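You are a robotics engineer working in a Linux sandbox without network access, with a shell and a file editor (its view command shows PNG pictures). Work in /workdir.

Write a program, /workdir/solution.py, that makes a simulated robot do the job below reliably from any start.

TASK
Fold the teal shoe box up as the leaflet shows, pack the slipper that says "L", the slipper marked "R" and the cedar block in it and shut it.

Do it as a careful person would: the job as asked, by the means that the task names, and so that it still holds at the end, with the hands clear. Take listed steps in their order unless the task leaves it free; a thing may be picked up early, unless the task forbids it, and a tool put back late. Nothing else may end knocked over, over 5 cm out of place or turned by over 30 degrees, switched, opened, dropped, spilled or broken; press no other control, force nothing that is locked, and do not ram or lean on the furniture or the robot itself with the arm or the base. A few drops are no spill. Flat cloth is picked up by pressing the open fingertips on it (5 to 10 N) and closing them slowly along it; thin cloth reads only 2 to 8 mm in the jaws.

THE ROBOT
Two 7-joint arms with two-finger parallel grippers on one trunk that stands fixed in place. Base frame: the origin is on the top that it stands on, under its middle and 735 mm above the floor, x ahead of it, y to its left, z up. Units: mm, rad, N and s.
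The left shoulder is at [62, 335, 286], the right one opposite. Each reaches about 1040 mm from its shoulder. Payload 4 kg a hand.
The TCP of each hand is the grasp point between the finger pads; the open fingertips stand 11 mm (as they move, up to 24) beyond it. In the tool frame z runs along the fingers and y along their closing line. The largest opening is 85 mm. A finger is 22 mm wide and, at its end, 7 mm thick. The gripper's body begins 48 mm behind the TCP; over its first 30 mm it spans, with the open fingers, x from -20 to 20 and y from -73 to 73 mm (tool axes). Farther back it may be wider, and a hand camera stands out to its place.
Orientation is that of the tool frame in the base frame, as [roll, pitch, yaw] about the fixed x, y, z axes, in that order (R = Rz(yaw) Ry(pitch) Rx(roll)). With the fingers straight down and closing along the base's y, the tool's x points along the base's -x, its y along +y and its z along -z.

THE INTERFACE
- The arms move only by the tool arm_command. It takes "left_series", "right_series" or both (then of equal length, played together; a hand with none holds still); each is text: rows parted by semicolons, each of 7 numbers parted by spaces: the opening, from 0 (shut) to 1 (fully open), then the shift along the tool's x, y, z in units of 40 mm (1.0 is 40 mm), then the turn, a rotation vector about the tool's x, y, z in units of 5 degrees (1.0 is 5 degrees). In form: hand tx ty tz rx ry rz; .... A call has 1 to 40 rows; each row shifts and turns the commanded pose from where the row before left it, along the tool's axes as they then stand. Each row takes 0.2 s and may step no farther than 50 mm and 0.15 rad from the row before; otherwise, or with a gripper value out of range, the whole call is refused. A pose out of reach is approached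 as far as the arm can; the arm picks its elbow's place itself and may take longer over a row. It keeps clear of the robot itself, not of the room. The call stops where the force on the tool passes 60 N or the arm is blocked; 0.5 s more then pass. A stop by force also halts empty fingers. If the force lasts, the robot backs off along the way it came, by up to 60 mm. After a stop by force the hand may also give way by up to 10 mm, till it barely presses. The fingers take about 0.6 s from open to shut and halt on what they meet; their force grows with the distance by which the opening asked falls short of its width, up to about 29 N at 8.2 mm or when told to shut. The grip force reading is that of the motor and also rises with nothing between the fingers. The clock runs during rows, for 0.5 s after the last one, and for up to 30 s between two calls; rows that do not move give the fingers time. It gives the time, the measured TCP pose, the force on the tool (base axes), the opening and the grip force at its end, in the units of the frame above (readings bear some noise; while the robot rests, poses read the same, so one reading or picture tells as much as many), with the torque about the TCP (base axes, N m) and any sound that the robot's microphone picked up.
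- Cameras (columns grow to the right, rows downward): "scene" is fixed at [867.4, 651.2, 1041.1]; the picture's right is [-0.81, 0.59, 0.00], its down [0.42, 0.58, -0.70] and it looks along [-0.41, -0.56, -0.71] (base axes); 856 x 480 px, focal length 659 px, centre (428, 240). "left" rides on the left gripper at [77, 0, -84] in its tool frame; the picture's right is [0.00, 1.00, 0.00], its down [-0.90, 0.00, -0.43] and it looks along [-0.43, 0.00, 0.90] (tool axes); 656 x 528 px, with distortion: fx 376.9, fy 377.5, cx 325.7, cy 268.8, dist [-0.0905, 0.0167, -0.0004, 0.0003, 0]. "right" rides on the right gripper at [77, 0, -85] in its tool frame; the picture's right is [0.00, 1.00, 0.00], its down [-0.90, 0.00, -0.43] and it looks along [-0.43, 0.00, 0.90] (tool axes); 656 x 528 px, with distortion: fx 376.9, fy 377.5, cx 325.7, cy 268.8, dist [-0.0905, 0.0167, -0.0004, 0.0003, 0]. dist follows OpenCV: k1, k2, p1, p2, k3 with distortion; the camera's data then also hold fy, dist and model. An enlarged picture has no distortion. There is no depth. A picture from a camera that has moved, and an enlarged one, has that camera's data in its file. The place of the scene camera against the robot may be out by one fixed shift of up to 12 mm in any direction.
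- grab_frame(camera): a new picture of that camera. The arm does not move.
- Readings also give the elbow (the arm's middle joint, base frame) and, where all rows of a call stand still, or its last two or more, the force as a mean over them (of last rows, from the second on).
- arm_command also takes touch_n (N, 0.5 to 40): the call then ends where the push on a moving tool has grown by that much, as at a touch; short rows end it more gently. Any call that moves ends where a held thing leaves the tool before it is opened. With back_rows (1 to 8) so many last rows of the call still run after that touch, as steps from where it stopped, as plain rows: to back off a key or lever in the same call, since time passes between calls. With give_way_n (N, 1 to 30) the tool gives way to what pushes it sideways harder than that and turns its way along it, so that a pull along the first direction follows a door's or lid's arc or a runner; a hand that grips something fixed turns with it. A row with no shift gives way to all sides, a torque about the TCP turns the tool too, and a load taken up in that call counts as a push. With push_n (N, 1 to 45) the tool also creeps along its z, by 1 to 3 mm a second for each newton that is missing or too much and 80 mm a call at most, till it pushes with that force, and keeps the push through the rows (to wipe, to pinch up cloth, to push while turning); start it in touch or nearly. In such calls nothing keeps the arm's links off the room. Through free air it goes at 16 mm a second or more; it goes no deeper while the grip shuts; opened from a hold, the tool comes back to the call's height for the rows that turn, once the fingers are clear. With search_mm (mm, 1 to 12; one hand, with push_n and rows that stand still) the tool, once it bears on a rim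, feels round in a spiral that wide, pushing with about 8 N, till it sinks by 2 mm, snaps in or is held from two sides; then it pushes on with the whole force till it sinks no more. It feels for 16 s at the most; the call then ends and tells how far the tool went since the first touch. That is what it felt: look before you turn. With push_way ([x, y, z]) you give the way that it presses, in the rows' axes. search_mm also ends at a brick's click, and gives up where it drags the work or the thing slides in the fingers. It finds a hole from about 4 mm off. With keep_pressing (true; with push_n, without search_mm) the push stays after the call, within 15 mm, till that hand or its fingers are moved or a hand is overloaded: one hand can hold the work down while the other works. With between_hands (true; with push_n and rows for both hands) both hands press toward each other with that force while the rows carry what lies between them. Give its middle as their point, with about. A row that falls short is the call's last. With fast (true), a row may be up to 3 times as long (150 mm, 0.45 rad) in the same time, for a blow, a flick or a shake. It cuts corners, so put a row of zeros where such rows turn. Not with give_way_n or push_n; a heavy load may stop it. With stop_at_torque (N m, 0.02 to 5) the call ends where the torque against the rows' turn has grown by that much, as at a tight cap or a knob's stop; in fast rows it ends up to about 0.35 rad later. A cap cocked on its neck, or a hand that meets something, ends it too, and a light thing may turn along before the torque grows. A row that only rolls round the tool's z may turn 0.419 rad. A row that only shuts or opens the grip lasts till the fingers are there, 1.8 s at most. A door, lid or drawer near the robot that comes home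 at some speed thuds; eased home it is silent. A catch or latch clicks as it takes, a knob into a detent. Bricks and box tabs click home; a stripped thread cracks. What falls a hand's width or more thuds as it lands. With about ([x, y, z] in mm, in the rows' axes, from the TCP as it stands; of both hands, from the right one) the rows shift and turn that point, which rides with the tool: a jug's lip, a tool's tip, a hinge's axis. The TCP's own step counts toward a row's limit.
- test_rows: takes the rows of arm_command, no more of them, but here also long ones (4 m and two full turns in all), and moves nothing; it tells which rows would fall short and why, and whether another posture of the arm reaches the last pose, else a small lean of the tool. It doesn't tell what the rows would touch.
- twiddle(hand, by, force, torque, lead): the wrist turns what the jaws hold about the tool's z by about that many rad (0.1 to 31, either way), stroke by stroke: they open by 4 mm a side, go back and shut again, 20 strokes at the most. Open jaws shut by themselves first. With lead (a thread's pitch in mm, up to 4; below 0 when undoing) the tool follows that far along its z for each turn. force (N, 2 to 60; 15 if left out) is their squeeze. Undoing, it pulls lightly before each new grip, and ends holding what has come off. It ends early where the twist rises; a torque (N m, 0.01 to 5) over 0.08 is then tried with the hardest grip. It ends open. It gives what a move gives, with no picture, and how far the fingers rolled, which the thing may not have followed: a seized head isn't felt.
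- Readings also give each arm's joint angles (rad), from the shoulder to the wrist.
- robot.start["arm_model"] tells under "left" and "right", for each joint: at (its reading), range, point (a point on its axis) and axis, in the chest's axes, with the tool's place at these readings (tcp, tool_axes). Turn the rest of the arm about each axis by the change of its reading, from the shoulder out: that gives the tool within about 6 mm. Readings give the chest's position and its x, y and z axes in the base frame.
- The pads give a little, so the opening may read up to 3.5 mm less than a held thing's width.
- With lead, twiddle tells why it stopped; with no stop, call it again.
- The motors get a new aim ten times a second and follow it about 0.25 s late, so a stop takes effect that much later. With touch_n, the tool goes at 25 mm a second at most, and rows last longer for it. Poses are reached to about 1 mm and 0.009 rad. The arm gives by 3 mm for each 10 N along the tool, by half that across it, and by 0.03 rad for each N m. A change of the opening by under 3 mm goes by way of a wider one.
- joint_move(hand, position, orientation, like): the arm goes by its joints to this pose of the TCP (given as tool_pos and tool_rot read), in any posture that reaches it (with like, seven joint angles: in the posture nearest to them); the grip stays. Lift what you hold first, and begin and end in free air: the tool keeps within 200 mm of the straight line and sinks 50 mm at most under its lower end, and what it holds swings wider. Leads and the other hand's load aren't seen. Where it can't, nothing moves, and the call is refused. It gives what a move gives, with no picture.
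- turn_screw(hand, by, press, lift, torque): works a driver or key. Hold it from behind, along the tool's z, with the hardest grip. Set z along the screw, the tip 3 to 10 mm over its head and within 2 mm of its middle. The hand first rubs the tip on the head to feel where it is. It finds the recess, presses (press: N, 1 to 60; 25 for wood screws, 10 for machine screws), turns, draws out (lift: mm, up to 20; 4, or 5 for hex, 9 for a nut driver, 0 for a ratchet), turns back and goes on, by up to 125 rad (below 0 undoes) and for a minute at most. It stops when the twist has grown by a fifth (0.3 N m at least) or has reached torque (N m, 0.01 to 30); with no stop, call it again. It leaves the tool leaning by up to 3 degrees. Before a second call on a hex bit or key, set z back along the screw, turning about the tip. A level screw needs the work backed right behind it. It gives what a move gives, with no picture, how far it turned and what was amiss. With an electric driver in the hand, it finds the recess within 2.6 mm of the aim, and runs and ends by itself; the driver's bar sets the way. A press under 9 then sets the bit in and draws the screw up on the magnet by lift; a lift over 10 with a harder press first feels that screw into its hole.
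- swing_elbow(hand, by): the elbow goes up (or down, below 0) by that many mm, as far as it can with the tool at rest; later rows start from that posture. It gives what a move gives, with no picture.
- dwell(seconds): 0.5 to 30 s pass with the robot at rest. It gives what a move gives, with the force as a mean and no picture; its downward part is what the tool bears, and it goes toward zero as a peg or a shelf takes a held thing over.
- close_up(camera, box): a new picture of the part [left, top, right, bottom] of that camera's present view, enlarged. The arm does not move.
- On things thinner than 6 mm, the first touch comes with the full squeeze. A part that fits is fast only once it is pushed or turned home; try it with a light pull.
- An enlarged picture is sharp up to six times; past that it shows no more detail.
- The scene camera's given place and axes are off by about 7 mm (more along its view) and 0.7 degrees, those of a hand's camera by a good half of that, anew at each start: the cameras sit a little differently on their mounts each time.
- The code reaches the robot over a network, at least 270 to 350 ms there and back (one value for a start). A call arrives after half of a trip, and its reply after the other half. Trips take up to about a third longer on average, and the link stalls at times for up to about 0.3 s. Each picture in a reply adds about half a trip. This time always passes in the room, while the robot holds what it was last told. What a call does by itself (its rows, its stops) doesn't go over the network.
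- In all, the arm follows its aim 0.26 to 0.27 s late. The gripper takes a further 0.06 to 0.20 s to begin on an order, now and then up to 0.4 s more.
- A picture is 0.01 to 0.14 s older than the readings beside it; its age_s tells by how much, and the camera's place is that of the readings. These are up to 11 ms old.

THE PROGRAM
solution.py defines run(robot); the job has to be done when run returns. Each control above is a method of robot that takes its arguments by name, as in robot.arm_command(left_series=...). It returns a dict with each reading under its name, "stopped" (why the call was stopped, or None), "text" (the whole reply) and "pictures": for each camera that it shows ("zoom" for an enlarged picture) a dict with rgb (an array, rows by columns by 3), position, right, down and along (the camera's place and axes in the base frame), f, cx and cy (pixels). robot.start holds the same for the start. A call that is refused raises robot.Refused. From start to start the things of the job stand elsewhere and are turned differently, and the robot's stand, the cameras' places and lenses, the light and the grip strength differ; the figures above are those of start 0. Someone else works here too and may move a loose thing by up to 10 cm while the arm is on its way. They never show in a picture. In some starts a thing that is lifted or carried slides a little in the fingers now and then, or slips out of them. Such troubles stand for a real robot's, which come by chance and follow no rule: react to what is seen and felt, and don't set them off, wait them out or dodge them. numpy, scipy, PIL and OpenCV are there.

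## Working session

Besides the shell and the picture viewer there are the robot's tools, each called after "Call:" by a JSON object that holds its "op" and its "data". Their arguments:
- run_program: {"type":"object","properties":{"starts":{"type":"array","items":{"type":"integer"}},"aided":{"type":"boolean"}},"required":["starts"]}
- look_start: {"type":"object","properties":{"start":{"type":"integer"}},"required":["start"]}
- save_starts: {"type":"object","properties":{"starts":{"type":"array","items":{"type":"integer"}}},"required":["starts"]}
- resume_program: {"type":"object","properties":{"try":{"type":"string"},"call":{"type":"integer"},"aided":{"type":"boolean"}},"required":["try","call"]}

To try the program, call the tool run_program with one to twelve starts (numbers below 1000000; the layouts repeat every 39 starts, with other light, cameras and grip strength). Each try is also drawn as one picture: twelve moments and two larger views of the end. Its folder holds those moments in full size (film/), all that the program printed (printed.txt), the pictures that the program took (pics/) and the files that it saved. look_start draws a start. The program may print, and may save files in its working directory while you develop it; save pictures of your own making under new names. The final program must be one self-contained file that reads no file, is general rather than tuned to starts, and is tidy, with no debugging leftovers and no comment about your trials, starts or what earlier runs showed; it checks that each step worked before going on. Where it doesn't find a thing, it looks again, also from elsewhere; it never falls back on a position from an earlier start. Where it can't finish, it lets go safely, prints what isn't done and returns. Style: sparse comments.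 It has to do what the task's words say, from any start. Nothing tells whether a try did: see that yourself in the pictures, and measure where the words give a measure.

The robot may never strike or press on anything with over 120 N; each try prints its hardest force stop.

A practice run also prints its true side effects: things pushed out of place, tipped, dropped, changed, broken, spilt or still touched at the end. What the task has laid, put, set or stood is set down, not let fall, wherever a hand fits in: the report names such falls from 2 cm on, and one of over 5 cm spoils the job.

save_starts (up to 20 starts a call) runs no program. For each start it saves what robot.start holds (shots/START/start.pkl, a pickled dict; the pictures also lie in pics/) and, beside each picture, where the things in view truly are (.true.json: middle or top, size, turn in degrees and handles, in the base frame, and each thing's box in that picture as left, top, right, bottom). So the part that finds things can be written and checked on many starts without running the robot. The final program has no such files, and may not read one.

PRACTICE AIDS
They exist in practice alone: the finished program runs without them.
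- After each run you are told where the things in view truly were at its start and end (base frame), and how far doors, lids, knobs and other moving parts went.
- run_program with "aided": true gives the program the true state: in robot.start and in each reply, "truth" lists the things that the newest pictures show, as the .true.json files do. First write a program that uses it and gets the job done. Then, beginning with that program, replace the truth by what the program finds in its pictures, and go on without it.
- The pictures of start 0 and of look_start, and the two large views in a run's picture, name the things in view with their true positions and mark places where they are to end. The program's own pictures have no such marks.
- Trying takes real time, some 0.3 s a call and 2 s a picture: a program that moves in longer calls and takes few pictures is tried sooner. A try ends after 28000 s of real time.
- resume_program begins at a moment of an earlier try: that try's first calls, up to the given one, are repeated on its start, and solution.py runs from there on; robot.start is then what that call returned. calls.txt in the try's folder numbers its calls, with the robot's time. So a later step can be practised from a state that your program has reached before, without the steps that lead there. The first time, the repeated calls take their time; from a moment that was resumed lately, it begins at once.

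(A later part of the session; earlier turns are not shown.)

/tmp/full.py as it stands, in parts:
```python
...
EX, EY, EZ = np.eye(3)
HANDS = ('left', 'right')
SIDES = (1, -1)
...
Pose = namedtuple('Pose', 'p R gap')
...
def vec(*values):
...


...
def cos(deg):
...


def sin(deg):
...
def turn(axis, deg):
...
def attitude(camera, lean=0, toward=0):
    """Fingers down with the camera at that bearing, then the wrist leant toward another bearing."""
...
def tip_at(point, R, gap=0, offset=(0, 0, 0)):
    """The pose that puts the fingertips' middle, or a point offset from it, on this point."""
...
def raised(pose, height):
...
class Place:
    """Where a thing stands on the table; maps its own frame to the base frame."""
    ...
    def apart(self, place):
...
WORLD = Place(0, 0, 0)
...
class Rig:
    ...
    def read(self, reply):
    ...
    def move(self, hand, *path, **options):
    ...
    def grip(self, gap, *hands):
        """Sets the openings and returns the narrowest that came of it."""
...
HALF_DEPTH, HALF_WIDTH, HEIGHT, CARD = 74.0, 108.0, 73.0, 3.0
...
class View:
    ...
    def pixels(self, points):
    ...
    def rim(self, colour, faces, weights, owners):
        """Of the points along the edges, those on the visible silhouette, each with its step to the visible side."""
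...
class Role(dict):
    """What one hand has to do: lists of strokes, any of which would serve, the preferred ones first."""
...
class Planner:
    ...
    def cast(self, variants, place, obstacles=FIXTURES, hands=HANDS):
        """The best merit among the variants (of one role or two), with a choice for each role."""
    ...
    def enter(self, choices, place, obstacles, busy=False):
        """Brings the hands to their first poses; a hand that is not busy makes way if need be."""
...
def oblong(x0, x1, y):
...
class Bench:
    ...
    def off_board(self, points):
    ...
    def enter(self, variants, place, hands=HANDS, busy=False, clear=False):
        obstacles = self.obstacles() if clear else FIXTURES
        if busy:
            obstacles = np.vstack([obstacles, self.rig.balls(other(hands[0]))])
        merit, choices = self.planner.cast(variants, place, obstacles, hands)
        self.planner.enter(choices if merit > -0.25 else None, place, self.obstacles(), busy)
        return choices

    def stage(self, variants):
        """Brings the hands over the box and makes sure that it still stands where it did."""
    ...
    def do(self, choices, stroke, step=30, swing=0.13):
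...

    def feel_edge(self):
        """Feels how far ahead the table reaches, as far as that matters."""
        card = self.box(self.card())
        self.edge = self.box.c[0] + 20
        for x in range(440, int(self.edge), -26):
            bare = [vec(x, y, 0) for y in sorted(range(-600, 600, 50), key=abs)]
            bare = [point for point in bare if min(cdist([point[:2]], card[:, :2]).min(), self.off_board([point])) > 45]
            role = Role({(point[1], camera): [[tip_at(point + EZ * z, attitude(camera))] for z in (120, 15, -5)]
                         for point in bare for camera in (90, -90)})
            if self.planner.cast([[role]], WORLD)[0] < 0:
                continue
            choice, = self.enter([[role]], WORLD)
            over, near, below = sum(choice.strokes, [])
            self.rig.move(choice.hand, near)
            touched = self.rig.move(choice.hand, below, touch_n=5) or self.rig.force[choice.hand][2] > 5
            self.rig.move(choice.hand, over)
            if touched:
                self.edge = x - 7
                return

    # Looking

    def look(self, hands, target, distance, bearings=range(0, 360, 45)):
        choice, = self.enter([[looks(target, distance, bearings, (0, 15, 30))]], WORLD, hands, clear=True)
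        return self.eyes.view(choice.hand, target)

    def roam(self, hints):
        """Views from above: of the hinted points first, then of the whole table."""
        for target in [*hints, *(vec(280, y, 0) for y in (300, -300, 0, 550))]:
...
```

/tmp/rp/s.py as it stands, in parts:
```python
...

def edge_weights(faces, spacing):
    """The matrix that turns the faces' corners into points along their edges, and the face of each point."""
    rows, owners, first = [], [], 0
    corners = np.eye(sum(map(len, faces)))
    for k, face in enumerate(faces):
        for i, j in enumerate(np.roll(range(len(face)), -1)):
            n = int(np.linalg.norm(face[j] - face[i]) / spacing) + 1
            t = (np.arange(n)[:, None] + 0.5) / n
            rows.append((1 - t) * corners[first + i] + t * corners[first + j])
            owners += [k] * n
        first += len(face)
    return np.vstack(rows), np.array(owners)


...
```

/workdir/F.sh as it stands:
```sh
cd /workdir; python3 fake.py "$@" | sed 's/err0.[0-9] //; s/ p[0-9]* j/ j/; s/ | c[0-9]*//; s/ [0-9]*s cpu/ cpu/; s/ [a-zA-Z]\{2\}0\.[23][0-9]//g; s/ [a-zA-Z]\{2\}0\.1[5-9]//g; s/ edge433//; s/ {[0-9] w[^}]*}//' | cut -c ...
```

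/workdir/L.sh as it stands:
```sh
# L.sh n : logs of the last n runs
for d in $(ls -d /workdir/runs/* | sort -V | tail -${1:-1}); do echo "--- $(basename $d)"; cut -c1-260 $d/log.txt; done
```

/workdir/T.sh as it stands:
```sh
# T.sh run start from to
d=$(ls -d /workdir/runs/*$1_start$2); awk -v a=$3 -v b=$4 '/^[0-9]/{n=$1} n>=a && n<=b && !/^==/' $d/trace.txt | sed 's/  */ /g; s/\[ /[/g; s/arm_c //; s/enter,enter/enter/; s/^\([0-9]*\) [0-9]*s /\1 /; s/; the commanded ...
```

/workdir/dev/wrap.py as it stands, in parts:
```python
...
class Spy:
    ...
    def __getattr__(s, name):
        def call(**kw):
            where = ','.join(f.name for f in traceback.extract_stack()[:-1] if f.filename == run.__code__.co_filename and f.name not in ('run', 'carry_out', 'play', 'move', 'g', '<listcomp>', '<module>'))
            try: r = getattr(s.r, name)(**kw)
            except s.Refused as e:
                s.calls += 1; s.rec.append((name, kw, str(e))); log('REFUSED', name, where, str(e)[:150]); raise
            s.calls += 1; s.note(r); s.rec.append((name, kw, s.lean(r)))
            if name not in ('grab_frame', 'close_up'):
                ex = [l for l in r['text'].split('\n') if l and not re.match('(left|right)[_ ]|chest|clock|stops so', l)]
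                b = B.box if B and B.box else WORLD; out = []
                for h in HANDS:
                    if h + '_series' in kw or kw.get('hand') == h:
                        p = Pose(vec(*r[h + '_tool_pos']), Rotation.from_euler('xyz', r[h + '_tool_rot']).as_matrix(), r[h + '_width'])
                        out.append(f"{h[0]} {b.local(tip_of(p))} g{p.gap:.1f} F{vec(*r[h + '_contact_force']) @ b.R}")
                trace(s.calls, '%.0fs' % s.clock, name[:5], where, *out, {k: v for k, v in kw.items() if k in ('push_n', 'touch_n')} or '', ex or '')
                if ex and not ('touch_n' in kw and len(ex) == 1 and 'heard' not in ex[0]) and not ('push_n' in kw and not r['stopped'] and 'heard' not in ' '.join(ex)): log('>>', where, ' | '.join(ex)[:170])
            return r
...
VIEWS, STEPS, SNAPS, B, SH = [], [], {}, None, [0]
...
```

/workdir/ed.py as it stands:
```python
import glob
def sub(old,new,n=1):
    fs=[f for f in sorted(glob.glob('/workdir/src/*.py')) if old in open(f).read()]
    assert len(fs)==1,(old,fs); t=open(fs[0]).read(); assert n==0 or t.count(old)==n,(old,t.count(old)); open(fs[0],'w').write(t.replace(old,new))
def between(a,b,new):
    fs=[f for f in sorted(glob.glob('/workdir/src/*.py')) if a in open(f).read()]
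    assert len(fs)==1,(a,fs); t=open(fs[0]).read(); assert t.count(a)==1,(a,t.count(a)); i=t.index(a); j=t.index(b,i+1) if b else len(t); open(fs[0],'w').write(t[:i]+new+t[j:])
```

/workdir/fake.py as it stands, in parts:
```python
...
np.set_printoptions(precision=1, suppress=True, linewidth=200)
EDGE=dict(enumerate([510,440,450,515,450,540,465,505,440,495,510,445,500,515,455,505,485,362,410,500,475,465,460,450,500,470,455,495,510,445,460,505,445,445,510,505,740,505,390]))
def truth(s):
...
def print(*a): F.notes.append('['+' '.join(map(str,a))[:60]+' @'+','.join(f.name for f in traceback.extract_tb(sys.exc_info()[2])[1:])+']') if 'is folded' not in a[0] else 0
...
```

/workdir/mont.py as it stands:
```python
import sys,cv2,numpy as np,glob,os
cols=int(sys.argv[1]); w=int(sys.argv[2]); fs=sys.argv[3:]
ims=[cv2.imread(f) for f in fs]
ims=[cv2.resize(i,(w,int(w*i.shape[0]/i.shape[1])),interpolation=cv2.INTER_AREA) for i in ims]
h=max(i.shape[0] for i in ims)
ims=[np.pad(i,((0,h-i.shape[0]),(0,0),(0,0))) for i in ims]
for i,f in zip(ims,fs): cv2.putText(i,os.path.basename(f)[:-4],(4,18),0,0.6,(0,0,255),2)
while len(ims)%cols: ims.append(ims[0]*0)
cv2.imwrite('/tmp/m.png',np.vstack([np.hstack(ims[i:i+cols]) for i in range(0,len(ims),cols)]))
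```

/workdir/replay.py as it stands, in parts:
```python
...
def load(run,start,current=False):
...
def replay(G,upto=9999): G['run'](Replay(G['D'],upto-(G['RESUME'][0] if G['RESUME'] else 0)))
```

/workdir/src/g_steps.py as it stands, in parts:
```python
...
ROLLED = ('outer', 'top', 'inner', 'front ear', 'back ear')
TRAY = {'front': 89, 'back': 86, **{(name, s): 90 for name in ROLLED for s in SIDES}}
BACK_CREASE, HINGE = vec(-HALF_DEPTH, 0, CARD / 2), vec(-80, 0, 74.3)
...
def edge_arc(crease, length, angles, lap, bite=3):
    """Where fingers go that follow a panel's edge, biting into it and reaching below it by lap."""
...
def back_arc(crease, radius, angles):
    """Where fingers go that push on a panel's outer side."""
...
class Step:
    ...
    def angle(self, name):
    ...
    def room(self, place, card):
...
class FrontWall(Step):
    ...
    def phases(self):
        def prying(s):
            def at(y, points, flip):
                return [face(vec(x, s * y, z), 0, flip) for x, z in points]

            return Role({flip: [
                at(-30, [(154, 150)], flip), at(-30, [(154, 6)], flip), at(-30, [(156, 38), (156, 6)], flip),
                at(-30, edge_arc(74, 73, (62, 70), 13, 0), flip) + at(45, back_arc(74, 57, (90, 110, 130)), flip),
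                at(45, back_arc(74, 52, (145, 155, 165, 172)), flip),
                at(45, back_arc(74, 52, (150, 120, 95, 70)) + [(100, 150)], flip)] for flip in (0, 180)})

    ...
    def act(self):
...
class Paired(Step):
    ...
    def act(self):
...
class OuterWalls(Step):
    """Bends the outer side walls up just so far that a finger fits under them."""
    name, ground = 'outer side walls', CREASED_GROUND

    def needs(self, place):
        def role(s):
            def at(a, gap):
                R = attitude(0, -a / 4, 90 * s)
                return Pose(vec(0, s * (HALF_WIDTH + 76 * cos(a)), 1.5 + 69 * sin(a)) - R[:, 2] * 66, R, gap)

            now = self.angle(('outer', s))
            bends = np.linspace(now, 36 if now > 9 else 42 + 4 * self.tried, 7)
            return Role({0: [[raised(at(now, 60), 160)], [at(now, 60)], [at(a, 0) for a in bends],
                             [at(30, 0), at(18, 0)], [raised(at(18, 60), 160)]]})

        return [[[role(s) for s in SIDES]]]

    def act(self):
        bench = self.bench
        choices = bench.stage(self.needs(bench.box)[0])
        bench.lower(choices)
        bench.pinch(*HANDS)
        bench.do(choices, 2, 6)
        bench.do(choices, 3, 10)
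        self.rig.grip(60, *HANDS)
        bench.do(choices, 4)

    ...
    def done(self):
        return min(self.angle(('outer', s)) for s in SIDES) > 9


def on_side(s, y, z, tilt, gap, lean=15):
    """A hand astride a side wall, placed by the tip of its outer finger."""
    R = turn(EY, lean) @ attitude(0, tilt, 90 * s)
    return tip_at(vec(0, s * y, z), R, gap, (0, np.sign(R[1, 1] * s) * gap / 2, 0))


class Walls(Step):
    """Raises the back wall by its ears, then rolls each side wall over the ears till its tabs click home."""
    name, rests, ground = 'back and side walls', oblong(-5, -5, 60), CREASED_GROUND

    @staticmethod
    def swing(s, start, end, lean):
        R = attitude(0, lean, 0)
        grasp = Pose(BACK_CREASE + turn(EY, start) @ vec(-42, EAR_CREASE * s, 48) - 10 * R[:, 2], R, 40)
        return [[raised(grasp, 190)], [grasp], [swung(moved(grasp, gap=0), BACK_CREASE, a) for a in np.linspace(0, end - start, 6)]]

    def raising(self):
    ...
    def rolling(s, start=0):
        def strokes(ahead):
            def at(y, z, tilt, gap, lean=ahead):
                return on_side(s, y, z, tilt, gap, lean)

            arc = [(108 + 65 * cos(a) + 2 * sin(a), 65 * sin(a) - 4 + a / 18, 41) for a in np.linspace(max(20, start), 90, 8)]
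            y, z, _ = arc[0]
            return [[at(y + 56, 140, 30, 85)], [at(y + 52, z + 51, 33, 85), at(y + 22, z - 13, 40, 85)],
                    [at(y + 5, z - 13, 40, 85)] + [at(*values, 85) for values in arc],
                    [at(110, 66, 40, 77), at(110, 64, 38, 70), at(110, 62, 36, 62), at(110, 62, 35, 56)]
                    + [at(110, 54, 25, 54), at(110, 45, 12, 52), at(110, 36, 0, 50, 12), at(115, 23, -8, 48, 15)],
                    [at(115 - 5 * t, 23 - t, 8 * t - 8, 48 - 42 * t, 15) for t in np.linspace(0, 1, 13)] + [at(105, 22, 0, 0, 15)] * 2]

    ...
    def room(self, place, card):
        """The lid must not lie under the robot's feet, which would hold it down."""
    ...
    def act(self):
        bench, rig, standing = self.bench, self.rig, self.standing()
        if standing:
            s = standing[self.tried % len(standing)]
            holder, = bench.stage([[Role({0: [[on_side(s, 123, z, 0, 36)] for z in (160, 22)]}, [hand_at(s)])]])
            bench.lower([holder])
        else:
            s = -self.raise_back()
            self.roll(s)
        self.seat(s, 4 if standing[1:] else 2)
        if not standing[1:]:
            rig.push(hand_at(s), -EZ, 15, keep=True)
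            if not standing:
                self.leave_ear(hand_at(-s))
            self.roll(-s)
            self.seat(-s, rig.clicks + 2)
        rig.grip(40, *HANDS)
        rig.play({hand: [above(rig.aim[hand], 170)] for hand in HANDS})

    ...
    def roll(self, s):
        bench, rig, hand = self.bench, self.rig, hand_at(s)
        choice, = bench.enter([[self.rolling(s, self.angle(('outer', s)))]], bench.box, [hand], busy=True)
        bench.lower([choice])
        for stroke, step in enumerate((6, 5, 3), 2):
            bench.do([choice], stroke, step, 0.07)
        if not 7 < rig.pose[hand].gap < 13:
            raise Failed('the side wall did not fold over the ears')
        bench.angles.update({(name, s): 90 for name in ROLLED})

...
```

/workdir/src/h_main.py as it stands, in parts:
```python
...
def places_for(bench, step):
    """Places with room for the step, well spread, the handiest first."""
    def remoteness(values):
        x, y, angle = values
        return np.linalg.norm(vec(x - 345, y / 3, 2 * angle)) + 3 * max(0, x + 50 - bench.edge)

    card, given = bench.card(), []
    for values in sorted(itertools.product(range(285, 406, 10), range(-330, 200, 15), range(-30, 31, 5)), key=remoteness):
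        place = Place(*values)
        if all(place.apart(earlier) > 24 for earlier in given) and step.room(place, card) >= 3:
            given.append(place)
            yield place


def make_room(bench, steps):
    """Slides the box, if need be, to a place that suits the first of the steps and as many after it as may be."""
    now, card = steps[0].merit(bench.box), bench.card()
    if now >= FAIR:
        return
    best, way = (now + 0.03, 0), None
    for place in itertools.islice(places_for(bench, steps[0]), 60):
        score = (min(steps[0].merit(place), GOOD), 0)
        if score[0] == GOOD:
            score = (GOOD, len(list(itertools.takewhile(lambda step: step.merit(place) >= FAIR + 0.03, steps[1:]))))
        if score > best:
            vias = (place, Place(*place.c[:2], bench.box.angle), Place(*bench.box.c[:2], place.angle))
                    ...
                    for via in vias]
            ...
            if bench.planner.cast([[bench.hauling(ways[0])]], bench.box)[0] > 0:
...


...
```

```bash
cd /workdir; sh L.sh 3 | grep -v "FRONT EARS\|BACK EARS\|calibrated\|SLIPPER\|CEDAR" | cut -c1-200
```

```text
--- 047_start0
#13 things L(313,253,-60.2) e(-1,2,2) R(234,205,-58.6) e(-1,1,-2) k(341,114,-145.3) e(-4,1,0)
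#13 survey (362,-275,8.4) err(-0.8,-0.0,0.4)
#13 34s FRONT WALL 
#37   look s1.00 (340,-293,-5.5) err(-0.9,0.1,0.5) front=76/76
#37 93s FRONT WALL 1
#56   look s0.98 (341,-295,-5.6) err(-0.3,-0.7,0.4) front=91/91 fe+=-41/-40 fe-=-40/-40
#60 edge 433
#74   look s0.98 (341,-295,-5.2) err(-0.1,-0.8,-0.2) be+=88/88 be-=86/87
#89   look s0.99 (340,-294,-5.3) err(0.1,-0.5,-0.3) fe+=87/87
#102   look s1.00 (339,-295,-5.3) err(-0.7,-1.0,-0.3) fe-=87/87
#102 228s INNER SIDE WALLS 
#116   look s0.98 (337,-297,-5.8) err(-0.5,-0.8,0.2) front=89/89 t+=80/81 i+=8/5 t-=79/82 i-=9/6
#116 261s OUTER SIDE WALLS 
#129   look s1.00 (338,-296,-5.6) err(-0.8,-0.3,0.4) o+=15/17 t+=73/75 o-=7/7 t-=74/78
#129 287s OUTER SIDE WALLS 1
#142   look s1.00 (339,-296,-5.4) err(-0.7,-0.4,-0.4) t+=73/73 o-=8/11 t-=73/76
#142 312s OUTER SIDE WALLS 2
#155   look s0.99 (340,-296,-5.6) err(-1.1,-0.7,0.4) o+=10/15 o-=13/14 t-=73/74
#155 SHIFT to (405,-150,-0.0)
#167   look s0.98 (404,-148,0.0) err(-0.9,-1.1,0.0)
#167 375s BACK AND SIDE WALLS 
#194 PRINT back and side walls: the side wall did not fold over the ears @act:1363,roll:1402
#204   look s0.95 (411,-150,-0.1) err(0.4,-0.4,-0.1) back=83/84 lid=0/-2 fe-=90/90 be-=90/90 o-=88/89 t-=90/74 i-=90/99
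#204 458s BACK AND SIDE WALLS 1
#214 >> act,seat heard: click, click
#222 PRINT back and side walls: the side wall did not fold over the ears @act:1369,roll:1402
#232   look s0.85 (411,-150,-0.3) err(-0.1,-0.0,-0.3) fe+=90/90 be+=90/90 o+=88/89 t+=90/75 i+=90/98 t-=90/91 i-=90/88
#232 522s BACK AND SIDE WALLS 2
#242 >> act,seat heard: click, click
#248   look s0.87 (410,-150,0.3) err(0.1,-0.3,0.3) lid=1/0 t+=90/92 i+=90/88
#251   look s0.92 (406,-151,0.3) err(-3.5,-0.5,0.3)
#251 SHIFT to (325,-135,5.0)
#262   look s0.89 (320,-135,4.8) err(-5.4,-0.4,-0.2)
#276   look s0.89 (320,-134,5.0) err(-4.3,-0.0,-0.0)
#290   look s0.90 (320,-135,5.0) err(-4.2,-0.2,-0.0)
#303   look s0.90 (320,-134,5.0) err(-4.1,-0.1,0.0)
#303 688s TUCK FLAP 
#320   look s0.91 (320,-135,5.2) err(-4.3,-0.4,0.2) flap=34/34
#320 718s SHUTTING THE LID 
#361   look s0.79 (319,-135,5.0) err(0.4,0.4,0.0) back=86/88 lid=93/94 flap=88/86 w+=90/88 w-=90/88
#361 PRINT The box is folded, packed and shut. 
#361 end 808s cpu 20
--- 047_start1
#16 things L(242,579,-22.9) e(-2,-0,3) R(208,492,-21.2) e(-2,-1,-2) k(348,487,-107.7) e(-0,1,1)
#16 survey (217,119,32.0) err(0.7,-0.3,0.0)
#16 42s FRONT WALL 
#40   look s0.99 (217,119,31.9) err(0.2,-0.9,-0.1) front=90/90 fe+=-42/-41 fe-=-41/-41
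#44 edge 433
#44 SHIFT to (345,0,0.0)
#57   look s0.99 (346,1,0.0) err(0.3,-0.5,0.0)
#70   look s0.99 (347,1,0.1) err(1.0,-0.7,0.1) be+=89/88 be-=88/88
#83   look s1.00 (346,2,0.0) err(1.2,-0.5,0.0) fe+=87/87
#96   look s1.00 (348,1,-0.1) err(0.8,-0.5,-0.1) fe-=87/87
#96 242s INNER SIDE WALLS 
#110   look s0.98 (347,1,-0.2) err(0.9,-1.1,-0.2) t+=81/78 i+=9/11 o-=0/2 t-=81/80 i-=9/8
#110 274s OUTER SIDE WALLS 
#123   look s0.98 (348,-0,-0.3) err(0.6,-1.0,-0.3) o+=6/9 t+=74/71 o-=16/18 t-=73/71
#123 299s OUTER SIDE WALLS 1
#136   look s1.00 (348,-1,-0.5) err(0.8,-0.7,-0.5) o+=7/12 o-=15/16
#136 324s OUTER SIDE WALLS 2
#149   look s1.00 (350,-1,-0.7) err(0.6,-1.2,0.3) o+=15/18 t+=71/66 i+=6/9 o-=16/18
#149 SHIFT to (365,105,-10.0)
#160   look s0.98 (366,105,-10.1) err(0.6,-1.0,-0.1)
#160 369s BACK AND SIDE WALLS 
#186 >> act,roll,do stopped in row 15 (left hand): the held thing left the tool; the commanded pose is now the measured one
#190 >> act,seat heard: click, click | stopped in row 11 (left hand): the held thing left the tool; the commanded pose is now the measured one
#203 PRINT back and side walls: the side wall did not fold over the ears @act:1369,roll:1402
#213   look s0.79 (368,113,-8.7) err(1.4,0.3,-0.7) back=83/86 flap=5/0 fe+=90/90 be+=90/90 o+=88/90 t+=68/95 i+=8/85 o-=40/55 t-=108/45 i-=12/59 w-=5/1
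#213 495s BACK AND SIDE WALLS 1
#217 PRINT back and side walls: a hand met something on its way down @act:1362,raise_back:1381,lower:859
#225   look s0.91 (366,115,-7.9) err(-1.4,1.9,1.1) t+=90/95 i+=90/85 o-=39/36 t-=-33/59 i-=144/57 w-=0/1
#225 516s BACK AND SIDE WALLS 2
#231 >> act,seat stopped in row 11 (left hand): the held thing left the tool; the commanded pose is now the measured one
#239 >> act,roll,do stopped in row 19 (right hand): the held thing left the tool; the commanded pose is now the measured one
#242 >> act,seat heard: click, click
#251   look s0.93 (367,115,-7.8) err(1.4,0.2,0.2) fe-=90/90 be-=90/90 o-=89/90 t-=90/94 i-=90/85
#254   look s0.92 (364,115,-7.7) err(-2.3,-0.1,0.3)
#267   look s0.90 (365,115,-7.7) err(-1.5,0.0,0.3)
#281   look s0.92 (364,115,-7.7) err(-1.8,0.1,0.3)
#294   look s0.92 (370,115,-7.1) err(-2.0,0.4,-0.1)
#294 687s TUCK FLAP 
#311   look s0.91 (369,115,-7.1) err(-3.3,-0.2,-0.1) flap=33/33
#311 718s SHUTTING THE LID 
#352   look s0.80 (371,114,-7.1) err(0.7,-0.8,-0.1) back=86/88 lid=93/94 flap=88/85 w+=90/88 w-=90/89
#352 PRINT The box is folded, packed and shut. 
#352 end 809s cpu 27
--- 047_start17
#16 things L(126,545,65.0) e(-0,0,2) R(213,507,64.3) e(-1,2,-0) k(224,651,-20.1) e(-0,-2,0)
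#16 survey (198,70,11.3) err(-0.4,0.2,0.3)
#16 43s FRONT WALL 
#39   look s0.93 (190,71,15.0) err(-0.7,-0.3,0.0) front=88/88 fe+=-36/-39 fe-=-41/-39
#59 edge 329
#59 SHIFT to (285,0,0.0)
#74   look s0.98 (285,0,-0.1) err(-0.8,0.3,-0.1) fe+=-40/-39
#87   look s0.99 (286,1,-0.1) err(-0.8,-0.3,-0.1) be+=87/88 be-=88/87
#100   look s1.00 (285,1,-0.3) err(-0.5,-0.1,-0.3) fe+=87/86
#113   look s0.99 (285,1,-0.2) err(-0.9,-0.2,-0.2) fe-=87/87
#113 SHIFT to (305,105,0.0)
#124   look s0.99 (305,105,0.1) err(-0.5,-0.6,0.1)
#124 274s INNER SIDE WALLS 
#138   look s0.97 (304,105,0.1) err(-0.9,-0.8,0.1) t+=80/82 i+=9/6 t-=81/81 i-=9/6
#138 SHIFT to (285,0,-0.0)
#150   look s0.99 (285,-0,0.2) err(-0.8,-0.4,0.2)
#150 339s OUTER SIDE WALLS 
#163   look s0.97 (285,1,0.5) err(-0.8,-0.2,0.5) o+=1/7 t+=78/77 o-=18/16 t-=72/74
#163 365s OUTER SIDE WALLS 1
#176   look s0.99 (286,1,0.3) err(-1.1,0.3,0.3) be+=87/86 o+=12/14 t+=71/72
#176 390s BACK AND SIDE WALLS 
#203 PRINT back and side walls: the side wall did not fold over the ears @act:1363,roll:1402
#214   look s0.96 (354,-1,0.1) err(-0.1,-0.8,0.1) back=9/4 lid=-10/-8 flap=-8/0 o+=41/42 t+=7/59 i+=78/23 w+=-10/0 t-=-34/75 i-=111/5 w-=-7/1
#214 474s BACK AND SIDE WALLS 1
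#240 >> act,roll,lower the right upper arm leant on something, up to 62 N | hardest press of base, trunk or arm so far: 60 N | stopped in row 6 (right hand): the arm was blocked; the commanded 
#240 PRINT back and side walls: a hand met something on its way down @act:1363,roll:1398,lower:859
#241 >> withdraw,grip hardest press of base, trunk or arm so far: 60 N
#242 >> withdraw hardest press of base, trunk or arm so far: 60 N
#243 >> withdraw,grip hardest press of base, trunk or arm so far: 60 N
#244 >> withdraw hardest press of base, trunk or arm so far: 60 N
#245 >> review,inspect,enter,enter hardest press of base, trunk or arm so far: 60 N
#246 >> review,inspect,enter,enter,arrive,jump hardest press of base, trunk or arm so far: 60 N
#247 >> review,inspect,enter,enter,arrive,jump hardest press of base, trunk or arm so far: 60 N
#249   look s0.93 (416,-7,-2.5) err(1.1,-0.1,0.5) TILT2 front=87/86 back=9/10 lid=-11/-16 o+=34/34 t+=3/58 i+=63/3 w+=-6/0 o-=11/14 t-=72/75 i-=12/5
#249 550s BACK AND SIDE WALLS 2
#250 >> act,raise_back,stage,enter,enter hardest press of base, trunk or arm so far: 60 N
#253 >> act,raise_back,lower hardest press of base, trunk or arm so far: 60 N
#255 >> act,raise_back,pinch,grip hardest press of base, trunk or arm so far: 60 N
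#256 >> act,raise_back,do hardest press of base, trunk or arm so far: 60 N
#257 >> act,raise_back,lower hardest press of base, trunk or arm so far: 60 N
#259 >> act,raise_back,pinch,grip hardest press of base, trunk or arm so far: 60 N
#260 >> act,raise_back,leave_ear,grip hardest press of base, trunk or arm so far: 60 N
#261 >> act,raise_back,leave_ear hardest press of base, trunk or arm so far: 60 N
#262 >> act,raise_back,do hardest press of base, trunk or arm so far: 60 N
#263 >> act,raise_back,do hardest press of base, trunk or arm so far: 60 N
#264 >> act,raise_back,lower hardest press of base, trunk or arm so far: 60 N
#266 >> act,raise_back,pinch,grip hardest press of base, trunk or arm so far: 60 N
#267 >> act,raise_back,leave_ear,grip hardest press of base, trunk or arm so far: 60 N
#268 >> act,raise_back,leave_ear hardest press of base, trunk or arm so far: 60 N
#269 >> act,raise_back,do hardest press of base, trunk or arm so far: 60 N
#271 >> act,roll,enter,enter,travel hardest press of base, trunk or arm so far: 60 N
#272 >> act,roll,enter,enter,travel,jump hardest press of base, trunk or arm so far: 60 N
#273 >> act,roll,enter,enter,travel hardest press of base, trunk or arm so far: 60 N
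#274 >> act,roll,lower hardest press of base, trunk or arm so far: 60 N
#276 >> act,roll,do hardest press of base, trunk or arm so far: 60 N
#277 >> act,roll,do hardest press of base, trunk or arm so far: 60 N
#278 >> act,roll,do hardest press of base, trunk or arm so far: 60 N
#278 PRINT back and side walls: the side wall did not fold over the ears @act:1363,roll:1402
#279 >> withdraw,grip heard: thud | hardest press of base, trunk or arm so far: 60 N | stopped in row 2 (right hand): the held thing left the tool; the commanded pose is now the measured one
#280 >> withdraw,grip hardest press of base, trunk or arm so far: 60 N
#281 >> withdraw hardest press of base, trunk or arm so far: 60 N
#282 >> withdraw hardest press of base, trunk or arm so far: 60 N
#283 >> review,inspect,enter,enter hardest press of base, trunk or arm so far: 60 N
#284 >> review,inspect,enter,enter,arrive,jump hardest press of base, trunk or arm so far: 60 N
#288 >> review,inspect,enter,enter hardest press of base, trunk or arm so far: 60 N
#292 >> review,inspect,enter,enter hardest press of base, trunk or arm so far: 60 N
#296 >> withdraw,grip hardest press of base, trunk or arm so far: 60 N
#297 >> withdraw hardest press of base, trunk or arm so far: 60 N
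#298 >> withdraw,grip hardest press of base, trunk or arm so far: 60 N
#299 >> withdraw hardest press of base, trunk or arm so far: 60 N
#299 PRINT Stopped at: the box does not look as it should. Not done: back and side walls, slipper L, slipper R, cedar block, tuck flap, shutting the lid. @carry_out:1710,review:1113,inspect:1038
#299 end 653s cpu 29
```

```bash
cd /workdir && sed -i "s/|chest|clock|stops so'/|chest|clock|stops so|hardest press'/" dev/wrap.py; sh T.sh 047 0 19 31 | cut -c1-120; echo; sh T.sh 047 1 22 33| cut -c1-120; echo;  sh T.sh 047 17 22 33| cut -c1-120;  sh T.sh 047 17 42 59 | grep touch_n | cut -c1-120
```

```text
19 act,lower l [-30.8 78.1 11.3] g0.0 F[0.4 -0.3 0.7] r [164.1 29.4 5.2] g0.1 F[0. 1.5 0.4] {'touch_n': 8} 
20 act,push l [-30.9 76.9 4.7] g0.0 F[-4. 10.6 31.2] {'push_n': 30} 
21 act,pry r [164.7 29.8 -2.3] g0.1 F[-0.1 -0.5 -0.5] 
22 act,pry,push r [158. 28.4 0.8] g0.1 F[11.2 -1.3 -0.8] {'push_n': 12} 
23 act,pry,push r [139.2 27.6 47.7] g0.1 F[9.1 -3.3 2.6] {'push_n': 12} 
24 act,do r [161.1 29.7 6.3] g0.1 F[0.5 0.2 0.1] 
25 act,pry r [158.8 29.8 6.3] g0.1 F[0.6 -0.1 -0.6] 
26 act,pry,push r [154.5 29.6 8.2] g0.1 F[4.3 -0.7 1.5] {'push_n': 5} 
27 act,pry,push r [128.9 29.6 47.6] g0.1 F[3.7 0.5 -1.1] {'push_n': 5} 
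28 act,do r [50.4 -44.6 47.8] g0.1 F[4. 1.1 1.6] 
29 act,do r [37.9 -45.6 18.4] g0.1 F[4.2 -2.2 16.9] 
30 act r [39.6 -45.9 15.1] g0.1 F[5.7 -2. 23.2] 
31 act,do r [108.6 -44.2 149.7] g0.1 F[-0.6 -0.2 0.3] 

22 act,push r [-30.3 76.9 4.7] g0.0 F[-6.9 -8.6 31.7] {'push_n': 30} 
23 act,pry l [165.5 30. -0.6] g0.0 F[0.6 1.9 4.5] 
24 act,pry,push l [157.3 29.4 -0.4] g0.0 F[12.1 2.1 4.7] {'push_n': 12} 
25 act,pry,push l [142.3 29. 44.7] g0.0 F[9.9 1.5 2.7] {'push_n': 12} 
26 act,do l [163.2 31.1 6.3] g0.0 F[0.7 -0.4 0.1] 
27 act,pry l [161.2 30.7 6.7] g0.0 F[0.2 -0.5 -0.4] 
28 act,pry,push l [155.4 30.7 7.3] g0.0 F[4.8 2.1 0.7] {'push_n': 5} 
29 act,pry,push l [132.5 30.6 47.4] g0.0 F[4.5 1.7 -0.5] {'push_n': 5} 
30 act,do l [48.8 -44.7 46. ] g0.0 F[3.3 -1.6 1.4] 
31 act,do l [32.2 -45. 19.1] g0.0 F[1. 4.4 27.2] 
32 act l [32.1 -45.1 18. ] g0.0 F[0.4 7.1 42.2] 
33 act,do l [109.8 -44.9 151.3] g0.0 F[0.7 0.2 -0.4] 

22 act,push r [-29.3 -77.1 4.7] g0.2 F[-2.8 -3.8 29.8] {'push_n': 30} 
23 act,pry l [165.1 -30. -1.7] g0.0 F[0.9 -0.2 0.4] 
24 act,pry,push l [157.7 -30.3 -0.4] g0.0 F[6.6 -0.7 0.5] {'push_n': 12} 
25 act,pry,push l [140.9 -29.1 46.1] g0.0 F[9.4 2.9 2.7] {'push_n': 12} 
26 act,do l [161.5 -30.2 6.9] g0.0 F[0.4 0.2 -0.3] 
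27 act,pry l [159.6 -30.3 7.1] g0.0 F[-0.5 -0.1 1.1] 
28 act,pry,push l [154.9 -30.4 7.3] g0.0 F[6.2 -0.8 0.4] {'push_n': 5} 
29 act,pry,push l [130.3 -30.1 47.4] g0.0 F[4.5 0.2 -1.2] {'push_n': 5} 
30 act,do l [49.5 43.5 46.5] g0.0 F[3.9 -0.7 1.9] 
31 act,do l [31.7 43.1 17.4] g0.0 F[-2. 0.1 22.8] 
32 act l [31.1 42.9 16.1] g0.0 F[-2.4 0.9 40.6] 
33 act,do l [108.9 45.1 150.7] g0.0 F[0.7 0.2 0.5] 
42 feel_edge r [223.1 -133.5 -5.7] g0.1 F[-0.5 -0.3 0.4] {'touch_n': 5} 
46 feel_edge r [195.8 -127.5 -4.2] g0.1 F[-0.1 -0.4 0.4] {'touch_n': 5} 
50 feel_edge r [173.4 -120.4 -5.4] g0.1 F[0.3 -0.3 -0.4] {'touch_n': 5} 
54 feel_edge r [148. -113.8 -4.9] g0.1 F[-0.4 0.5 0.6] {'touch_n': 5} 
58 feel_edge r [135.2 -59. -0.6] g0.1 F[-0.6 -0.9 1.2] {'touch_n': 5} ["stopped in row 1 (right hand): touch
```

```bash
cd /workdir && sh T.sh 047 0 191 196 | cut -c1-120; sh T.sh 047 0 219 223 | cut -c1-120; echo; sh T.sh 047 1 199 204| cut -c1-120; echo;  sh T.sh 047 0 120 124| cut -c1-150; sh T.sh 047 1 114 118| cut -c1-150
```

```text
191 act,roll,lower r [0.3 -158.8 33.8] g84.9 F[-0.7 -0.3 0.2] {'touch_n': 8} 
192 act,roll,do r [1.2 -81. 94.4] g85.8 F[0.9 -6. 0.4] 
193 act,roll,do r [0.4 -93.4 24.3] g49.7 F[-2.4 -3.8 9.7] 
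194 act,roll,do r [-0.2 -102.7 24.1] g18.6 F[-0.8 3.5 5.6] 
195 withdraw,grip l [-30.3 105.5 21.6] g23.1 F[0. 0.4 -0.3] 
196 withdraw l [-12.4 104.5 167.2] g23.1 F[-0.8 -1.1 -0.1] 
219 act,roll,lower l [0.1 159.9 33.7] g85.3 F[0.2 0. -0.5] {'touch_n': 8} 
220 act,roll,do l [0.4 78. 94.4] g85.3 F[-1. 1.2 -1.4] 
221 act,roll,do l [0.1 90.2 26.2] g50.9 F[-1.4 2.4 8.7] 
222 act,roll,do l [0.5 101.3 25.9] g18.2 F[0.6 -0.7 4.2] 
223 withdraw l [0.5 101.6 26. ] g18.0 F[0.1 0.9 0.2] {'touch_n': 3} ["stopped in row 1 (left hand): touch

199 act,roll,lower r [6.9 -186.3 93.5] g85.1 F[-0.3 -0.5 -0.5] 
200 act,roll,lower r [9.8 -159.4 32.7] g85.3 F[1. -1.6 2.8] {'touch_n': 8} 
201 act,roll,do r [9. -77.7 96.6] g86.6 F[-1.7 -3. 9.9] 
202 act,roll,do r [6.2 -90.3 32.2] g75.2 F[5.3 -0.8 7.6] 
203 act,roll,do r [3.6 -97.1 33.7] g73.7 F[-0.2 10.8 1.7] 
204 withdraw,grip l [0.6 99.3 8.5] g29.4 F[-1.2 -7.3 16. ] 

120 act,lower l [0.5 183.8 93.7] g60.4 F[-0.4 0.3 0.5] r [-0.9 -184.2 92.2] g59.9 F[0.2 0.2 -0.4] 
121 act,lower l [-0.2 183.9 48.8] g60.4 F[0.1 0.4 0.5] r [-0.3 -184.1 46.9] g59.9 F[-0.5 0.2 -0.4] {'touch_n': 8} 
122 act,pinch,grip l [-0.4 182.4 43.7] g2.6 F[0.2 -3.9 -0.2] r [-0.5 -183.3 41.3] g3.0 F[0.4 2.2 -0.8] 
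123 act,do l [0.7 162.2 87.7] g3.2 F[-0.1 5. 1.6] r [0.7 -159.8 88.5] g3.2 F[-0.1 -4.7 0.2] 
124 act,do l [-0.3 176.8 63.4] g2.8 F[1. -1.3 -0.2] r [0.8 -176.8 64. ] g2.5 F[0.3 2.5 -0.7] 
114 act,lower l [-0.9 184.3 92.4] g60.1 F[-1.3 -0.5 -0.6] r [-2.6 -184.2 93.3] g60.0 F[0.6 0.5 -0.4] 
115 act,lower l [-0. 183.5 48.7] g60.1 F[0.8 -0.6 -0.6] r [1.2 -184.6 49.3] g60.0 F[-0.4 -0.7 0.3] {'touch_n': 8} 
116 act,pinch,grip l [-0. 182.5 43.4] g2.8 F[0.4 -1.8 -0.5] r [1.2 -183.5 44. ] g2.9 F[-1. 2.4 -0.1] 
117 act,do l [0.6 158.5 89.2] g2.8 F[-0.3 4. -0.2] r [1.4 -160.2 89.8] g2.9 F[0.1 -3.4 1.4] 
118 act,do l [0.9 175.8 64.4] g2.8 F[0.3 -1.2 -0.3] r [1.1 -177.5 64.7] g2.9 F[-0.4 1.6 -1. ] 
```

```bash
cd /workdir && ls runs/047_start17/*.jpg | head -8; python3 - <<'EOF'
import pickle
r=pickle.load(open('/workdir/runs/047_start17/rec.pkl','rb'))
for i in (42,46,50,54,58): print(i,r[i][2]['right_tool_pos'],r[i][2]['right_tool_rot'])
EOF
python3 mont.py 1 1300 runs/047_start17/v074_look.jpg runs/047_start17/v214_look.jpg
```

```text
runs/047_start17/v016_things.jpg
runs/047_start17/v039_look.jpg
runs/047_start17/v074_look.jpg
runs/047_start17/v087_look.jpg
runs/047_start17/v100_look.jpg
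runs/047_start17/v113_look.jpg
runs/047_start17/v124_look.jpg
runs/047_start17/v138_look.jpg
42 [440.5, 0.5, 18.8] [-3.14, -0.002, -1.573]
46 [412.5, -0.8, 20.3] [-3.14, 0.0, -1.574]
50 [389.1, 0.2, 19.1] [-3.14, 0.0, -1.574]
54 [362.8, 0.0, 19.6] [-3.14, 0.0, -1.574]
58 [336.2, 49.6, 23.9] [-3.14, -0.002, -1.574]
```

View /tmp/m.png

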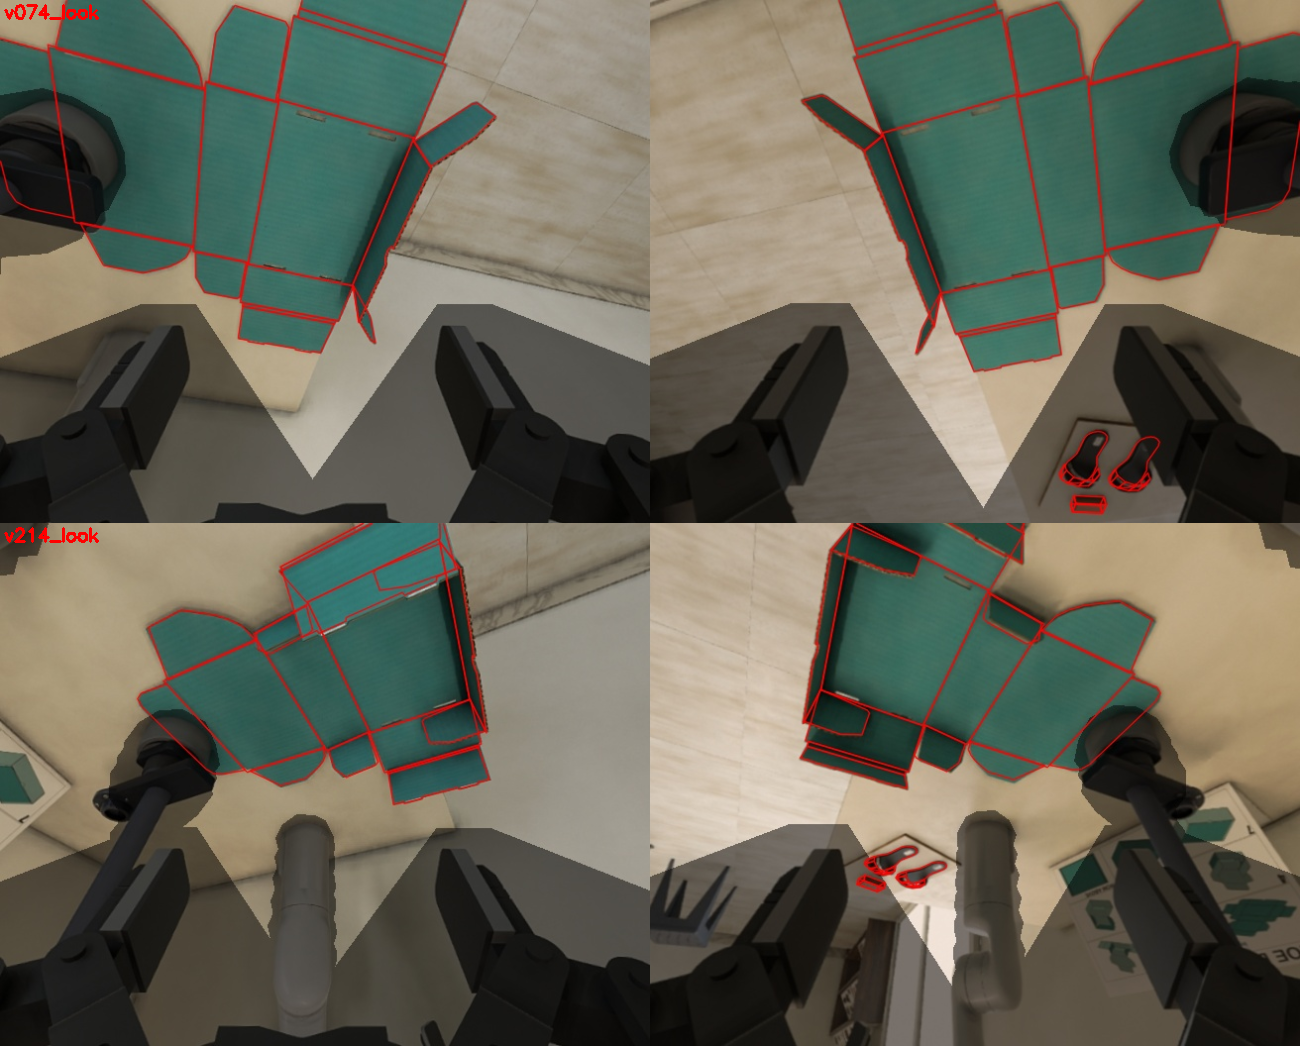

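```bash
cd /workdir && cat > /tmp/t.py <<'EOF'
exec(open('/workdir/replay.py').read())
G=load(47,0); replay(G,262); B=G['B']; ims=[]
for v in G['VIEWS'][-2:]:
    im=np.uint8(np.clip(v.bgr*1.6,0,255)); 
    c=v.pixels(B.box(np.array([0,0,40.]))).astype(int); x0,y0=max(0,c[0]-190),max(0,c[1]-160)
    im=cv2.resize(im[y0:y0+320,x0:x0+380],None,fx=2,fy=2); m=cv2.resize(v.masks['teal'][y0:y0+320,x0:x0+380],None,fx=2,fy=2)
    cv2.drawContours(im,cv2.findContours(m,cv2.RETR_LIST,cv2.CHAIN_APPROX_NONE)[0],-1,(0,255,255),1)
    faces=B.faces(); w,o=G['edge_weights'](faces,7); p,s=v.rim('teal',faces,w,o)
    for q in v.pixels(p@np.vstack(faces)+s): cv2.circle(im,tuple(np.int32((q-(x0,y0))*2+.5)),1,(0,0,255),-1)
    ims.append(im)
cv2.imwrite('/tmp/m.png',np.hstack(ims))
EOF
python3 /tmp/t.py
```

```text
back and side walls: the side wall did not fold over the ears
back and side walls: the side wall did not fold over the ears
```

View /tmp/m.png

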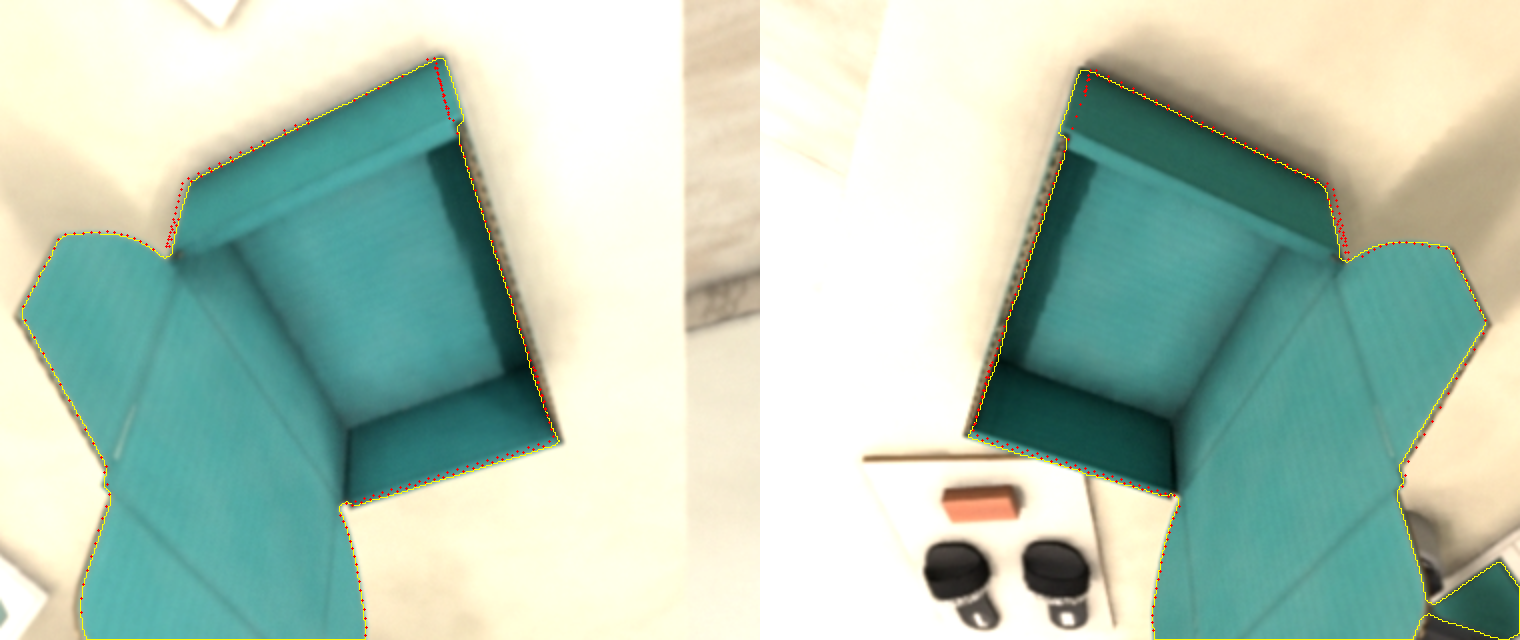

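```bash
cd /workdir && cat > /tmp/e.py <<'EOF'
exec(open('/workdir/ed.py').read())
sub("TRAY = {'front': 89, 'back': 86,", "TRAY = {'back': 86,")
sub("""at(-30, edge_arc(74, 73, (62, 70), 13, 0), flip) + at(45, back_arc(74, 57, (90, 110, 130)), flip),""",
    """at(-30, edge_arc(74, 73, (62, 72, 82, 65), 13, 0) + [(132, 45)], flip)
                + at(45, [(136, 40)] + edge_arc(74, 73, (45, 60, 75), 13, 0) + back_arc(74, 60, (90, 110, 130)), flip),""")
between("                return Pose(vec(0, s * (HALF_WIDTH + 76 * cos(a))", "        return [[[role(s) for s in SIDES]]]\n\n    def act(self):\n        bench = self.bench\n        choices = bench.stage(self.needs", """                return Pose(vec(0, s * (HALF_WIDTH - 4 + 80 * cos(a)), 1.5 + 68 * sin(a)) - R[:, 2] * 66, R, gap)

            now = self.angle(('outer', s))
            bends = [now] if now > 9 else [*np.linspace(now, 42 + 3 * self.tried, 7), 30, 17]
            waiting = [now] * 9 * (s < 0)
            return Role({0: [[raised(at(now, 60), 160)], [at(now, 60)], [at(a, 0) for a in waiting + bends],
                             [raised(at(bends[-1], 60), 160)]]})

""")
sub("""        bench.do(choices, 3, 10)
        self.rig.grip(60, *HANDS)
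        bench.do(choices, 4)""", """        self.rig.grip(60, *HANDS)
        bench.do(choices, 3)""")
sub("for s in SIDES) > 9\n", "for s in SIDES) > 7\n")
sub('"""Bends the outer side walls up just so far', '"""Bends the outer side walls up, one after the other, just so far')
sub("    R = turn(EY, lean) @ attitude(0, tilt, 90 * s)\n", "    R = attitude(0, tilt, 90 * s) @ turn(EY, -lean)\n")
sub("65 * sin(a) - 4 + a / 18, 41)", "65 * sin(a) - 4 + a / 18 + ahead / 8, 41)")
sub("""[at(115 - 5 * t, 23 - t, 8 * t - 8, 48 - 42 * t, 15) for t in np.linspace(0, 1, 13)] + [at(105, 22, 0, 0, 15)] * 2]""",
    """[at(115 - 5 * t, 23 - 6 * t, 8 * t - 8, 48 - 42 * t, 15) for t in np.linspace(0, 1, 13)] + [at(105, 16, 0, 0, 15)] * 3]""")
sub("if not 7 < rig.pose[hand].gap < 13:", "if not 7 < rig.pose[hand].gap < 24:")
sub("for z in (160, 22)]}", "for z in (160, 24)]}")
sub("oblong(-5, -5, 60)", "oblong(-18, -18, 60)")
sub("choices if merit > -0.25 else None", "choices if merit > -0.1 else None")
between("    for values in sorted(itertools.product(range(285", "def make_room", """    grid = sorted(itertools.product(range(285, 406, 10), range(-330, 200, 15), range(-30, 31, 5)), key=remoteness)
    for margin, values in itertools.product((3, -8), grid):
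        place = Place(*values)
        if all(place.apart(earlier) > 24 for earlier in given) and step.room(place, card) >= margin:
            given.append(place)
            yield place


""")
between("    def feel_edge(self):", "    # Looking", '''    def feels_table(self, x):
        card = self.box(self.card())
        bare = [vec(x, y, 0) for y in sorted(range(-600, 600, 50), key=abs)]
        bare = [point for point in bare if min(cdist([point[:2]], card[:, :2]).min(), self.off_board([point])) > 45]
        role = Role({(point[1], camera): [[tip_at(point + EZ * z, attitude(camera))] for z in (120, 15, -5)]
                     for point in bare for camera in (90, -90)})
        if self.planner.cast([[role]], WORLD)[0] < 0:
            return False
        choice, = self.enter([[role]], WORLD)
        over, near, below = sum(choice.strokes, [])
        self.rig.move(choice.hand, near)
        touched = self.rig.move(choice.hand, below, touch_n=5) or self.rig.force[choice.hand][2] > 5
        self.rig.move(choice.hand, over)
        return bool(touched)

    def feel_edge(self):
        """Feels how far ahead the table reaches, as far as that matters."""
        sure = int(self.box.c[0]) + 27
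        x = next(filter(self.feels_table, range(440, sure, -26)), sure)
        for stride in (13, 6) * (x < 400):
            x += stride * self.feels_table(x + stride)
        self.edge = x - 7

''')
EOF
python3 /tmp/e.py; sed -i 's/485,362,410/485,348,410/' fake.py; sh F.sh 17 21 0 1 38 18
```

```text
17 (198,70,11) edge342 ->(295,0,0) ->(315,-15,0) ->(295,0,0) ->(345,90,-9) ->(285,0,-9) ->(285,-15,10) sl0.13 j4 cpu42 y-439
21 (267,-248,31) ->(395,-135,0) ->(345,-120,0) ->(335,-135,4) j2 cpu43 y-598
0 (363,-275,8) ->(395,-150,4) ->(355,-135,0) ->(335,-150,4) sl0.14 j1 cpu43 y-652
1 (216,119,32) ->(345,0,0) ->(365,75,-14) ->(315,0,4) j2 cpu28 y-437
38 (231,126,-20) edge387 ->(335,0,0) ->(365,105,-10) ->(335,0,0) j2 cpu39 y-437
18 (227,-268,11) edge407 ->(345,-180,-4) ->(375,-105,10) ->(335,-60,0) ->(335,-150,9) ->(315,-30,5) j3 cpu53 y-685
```

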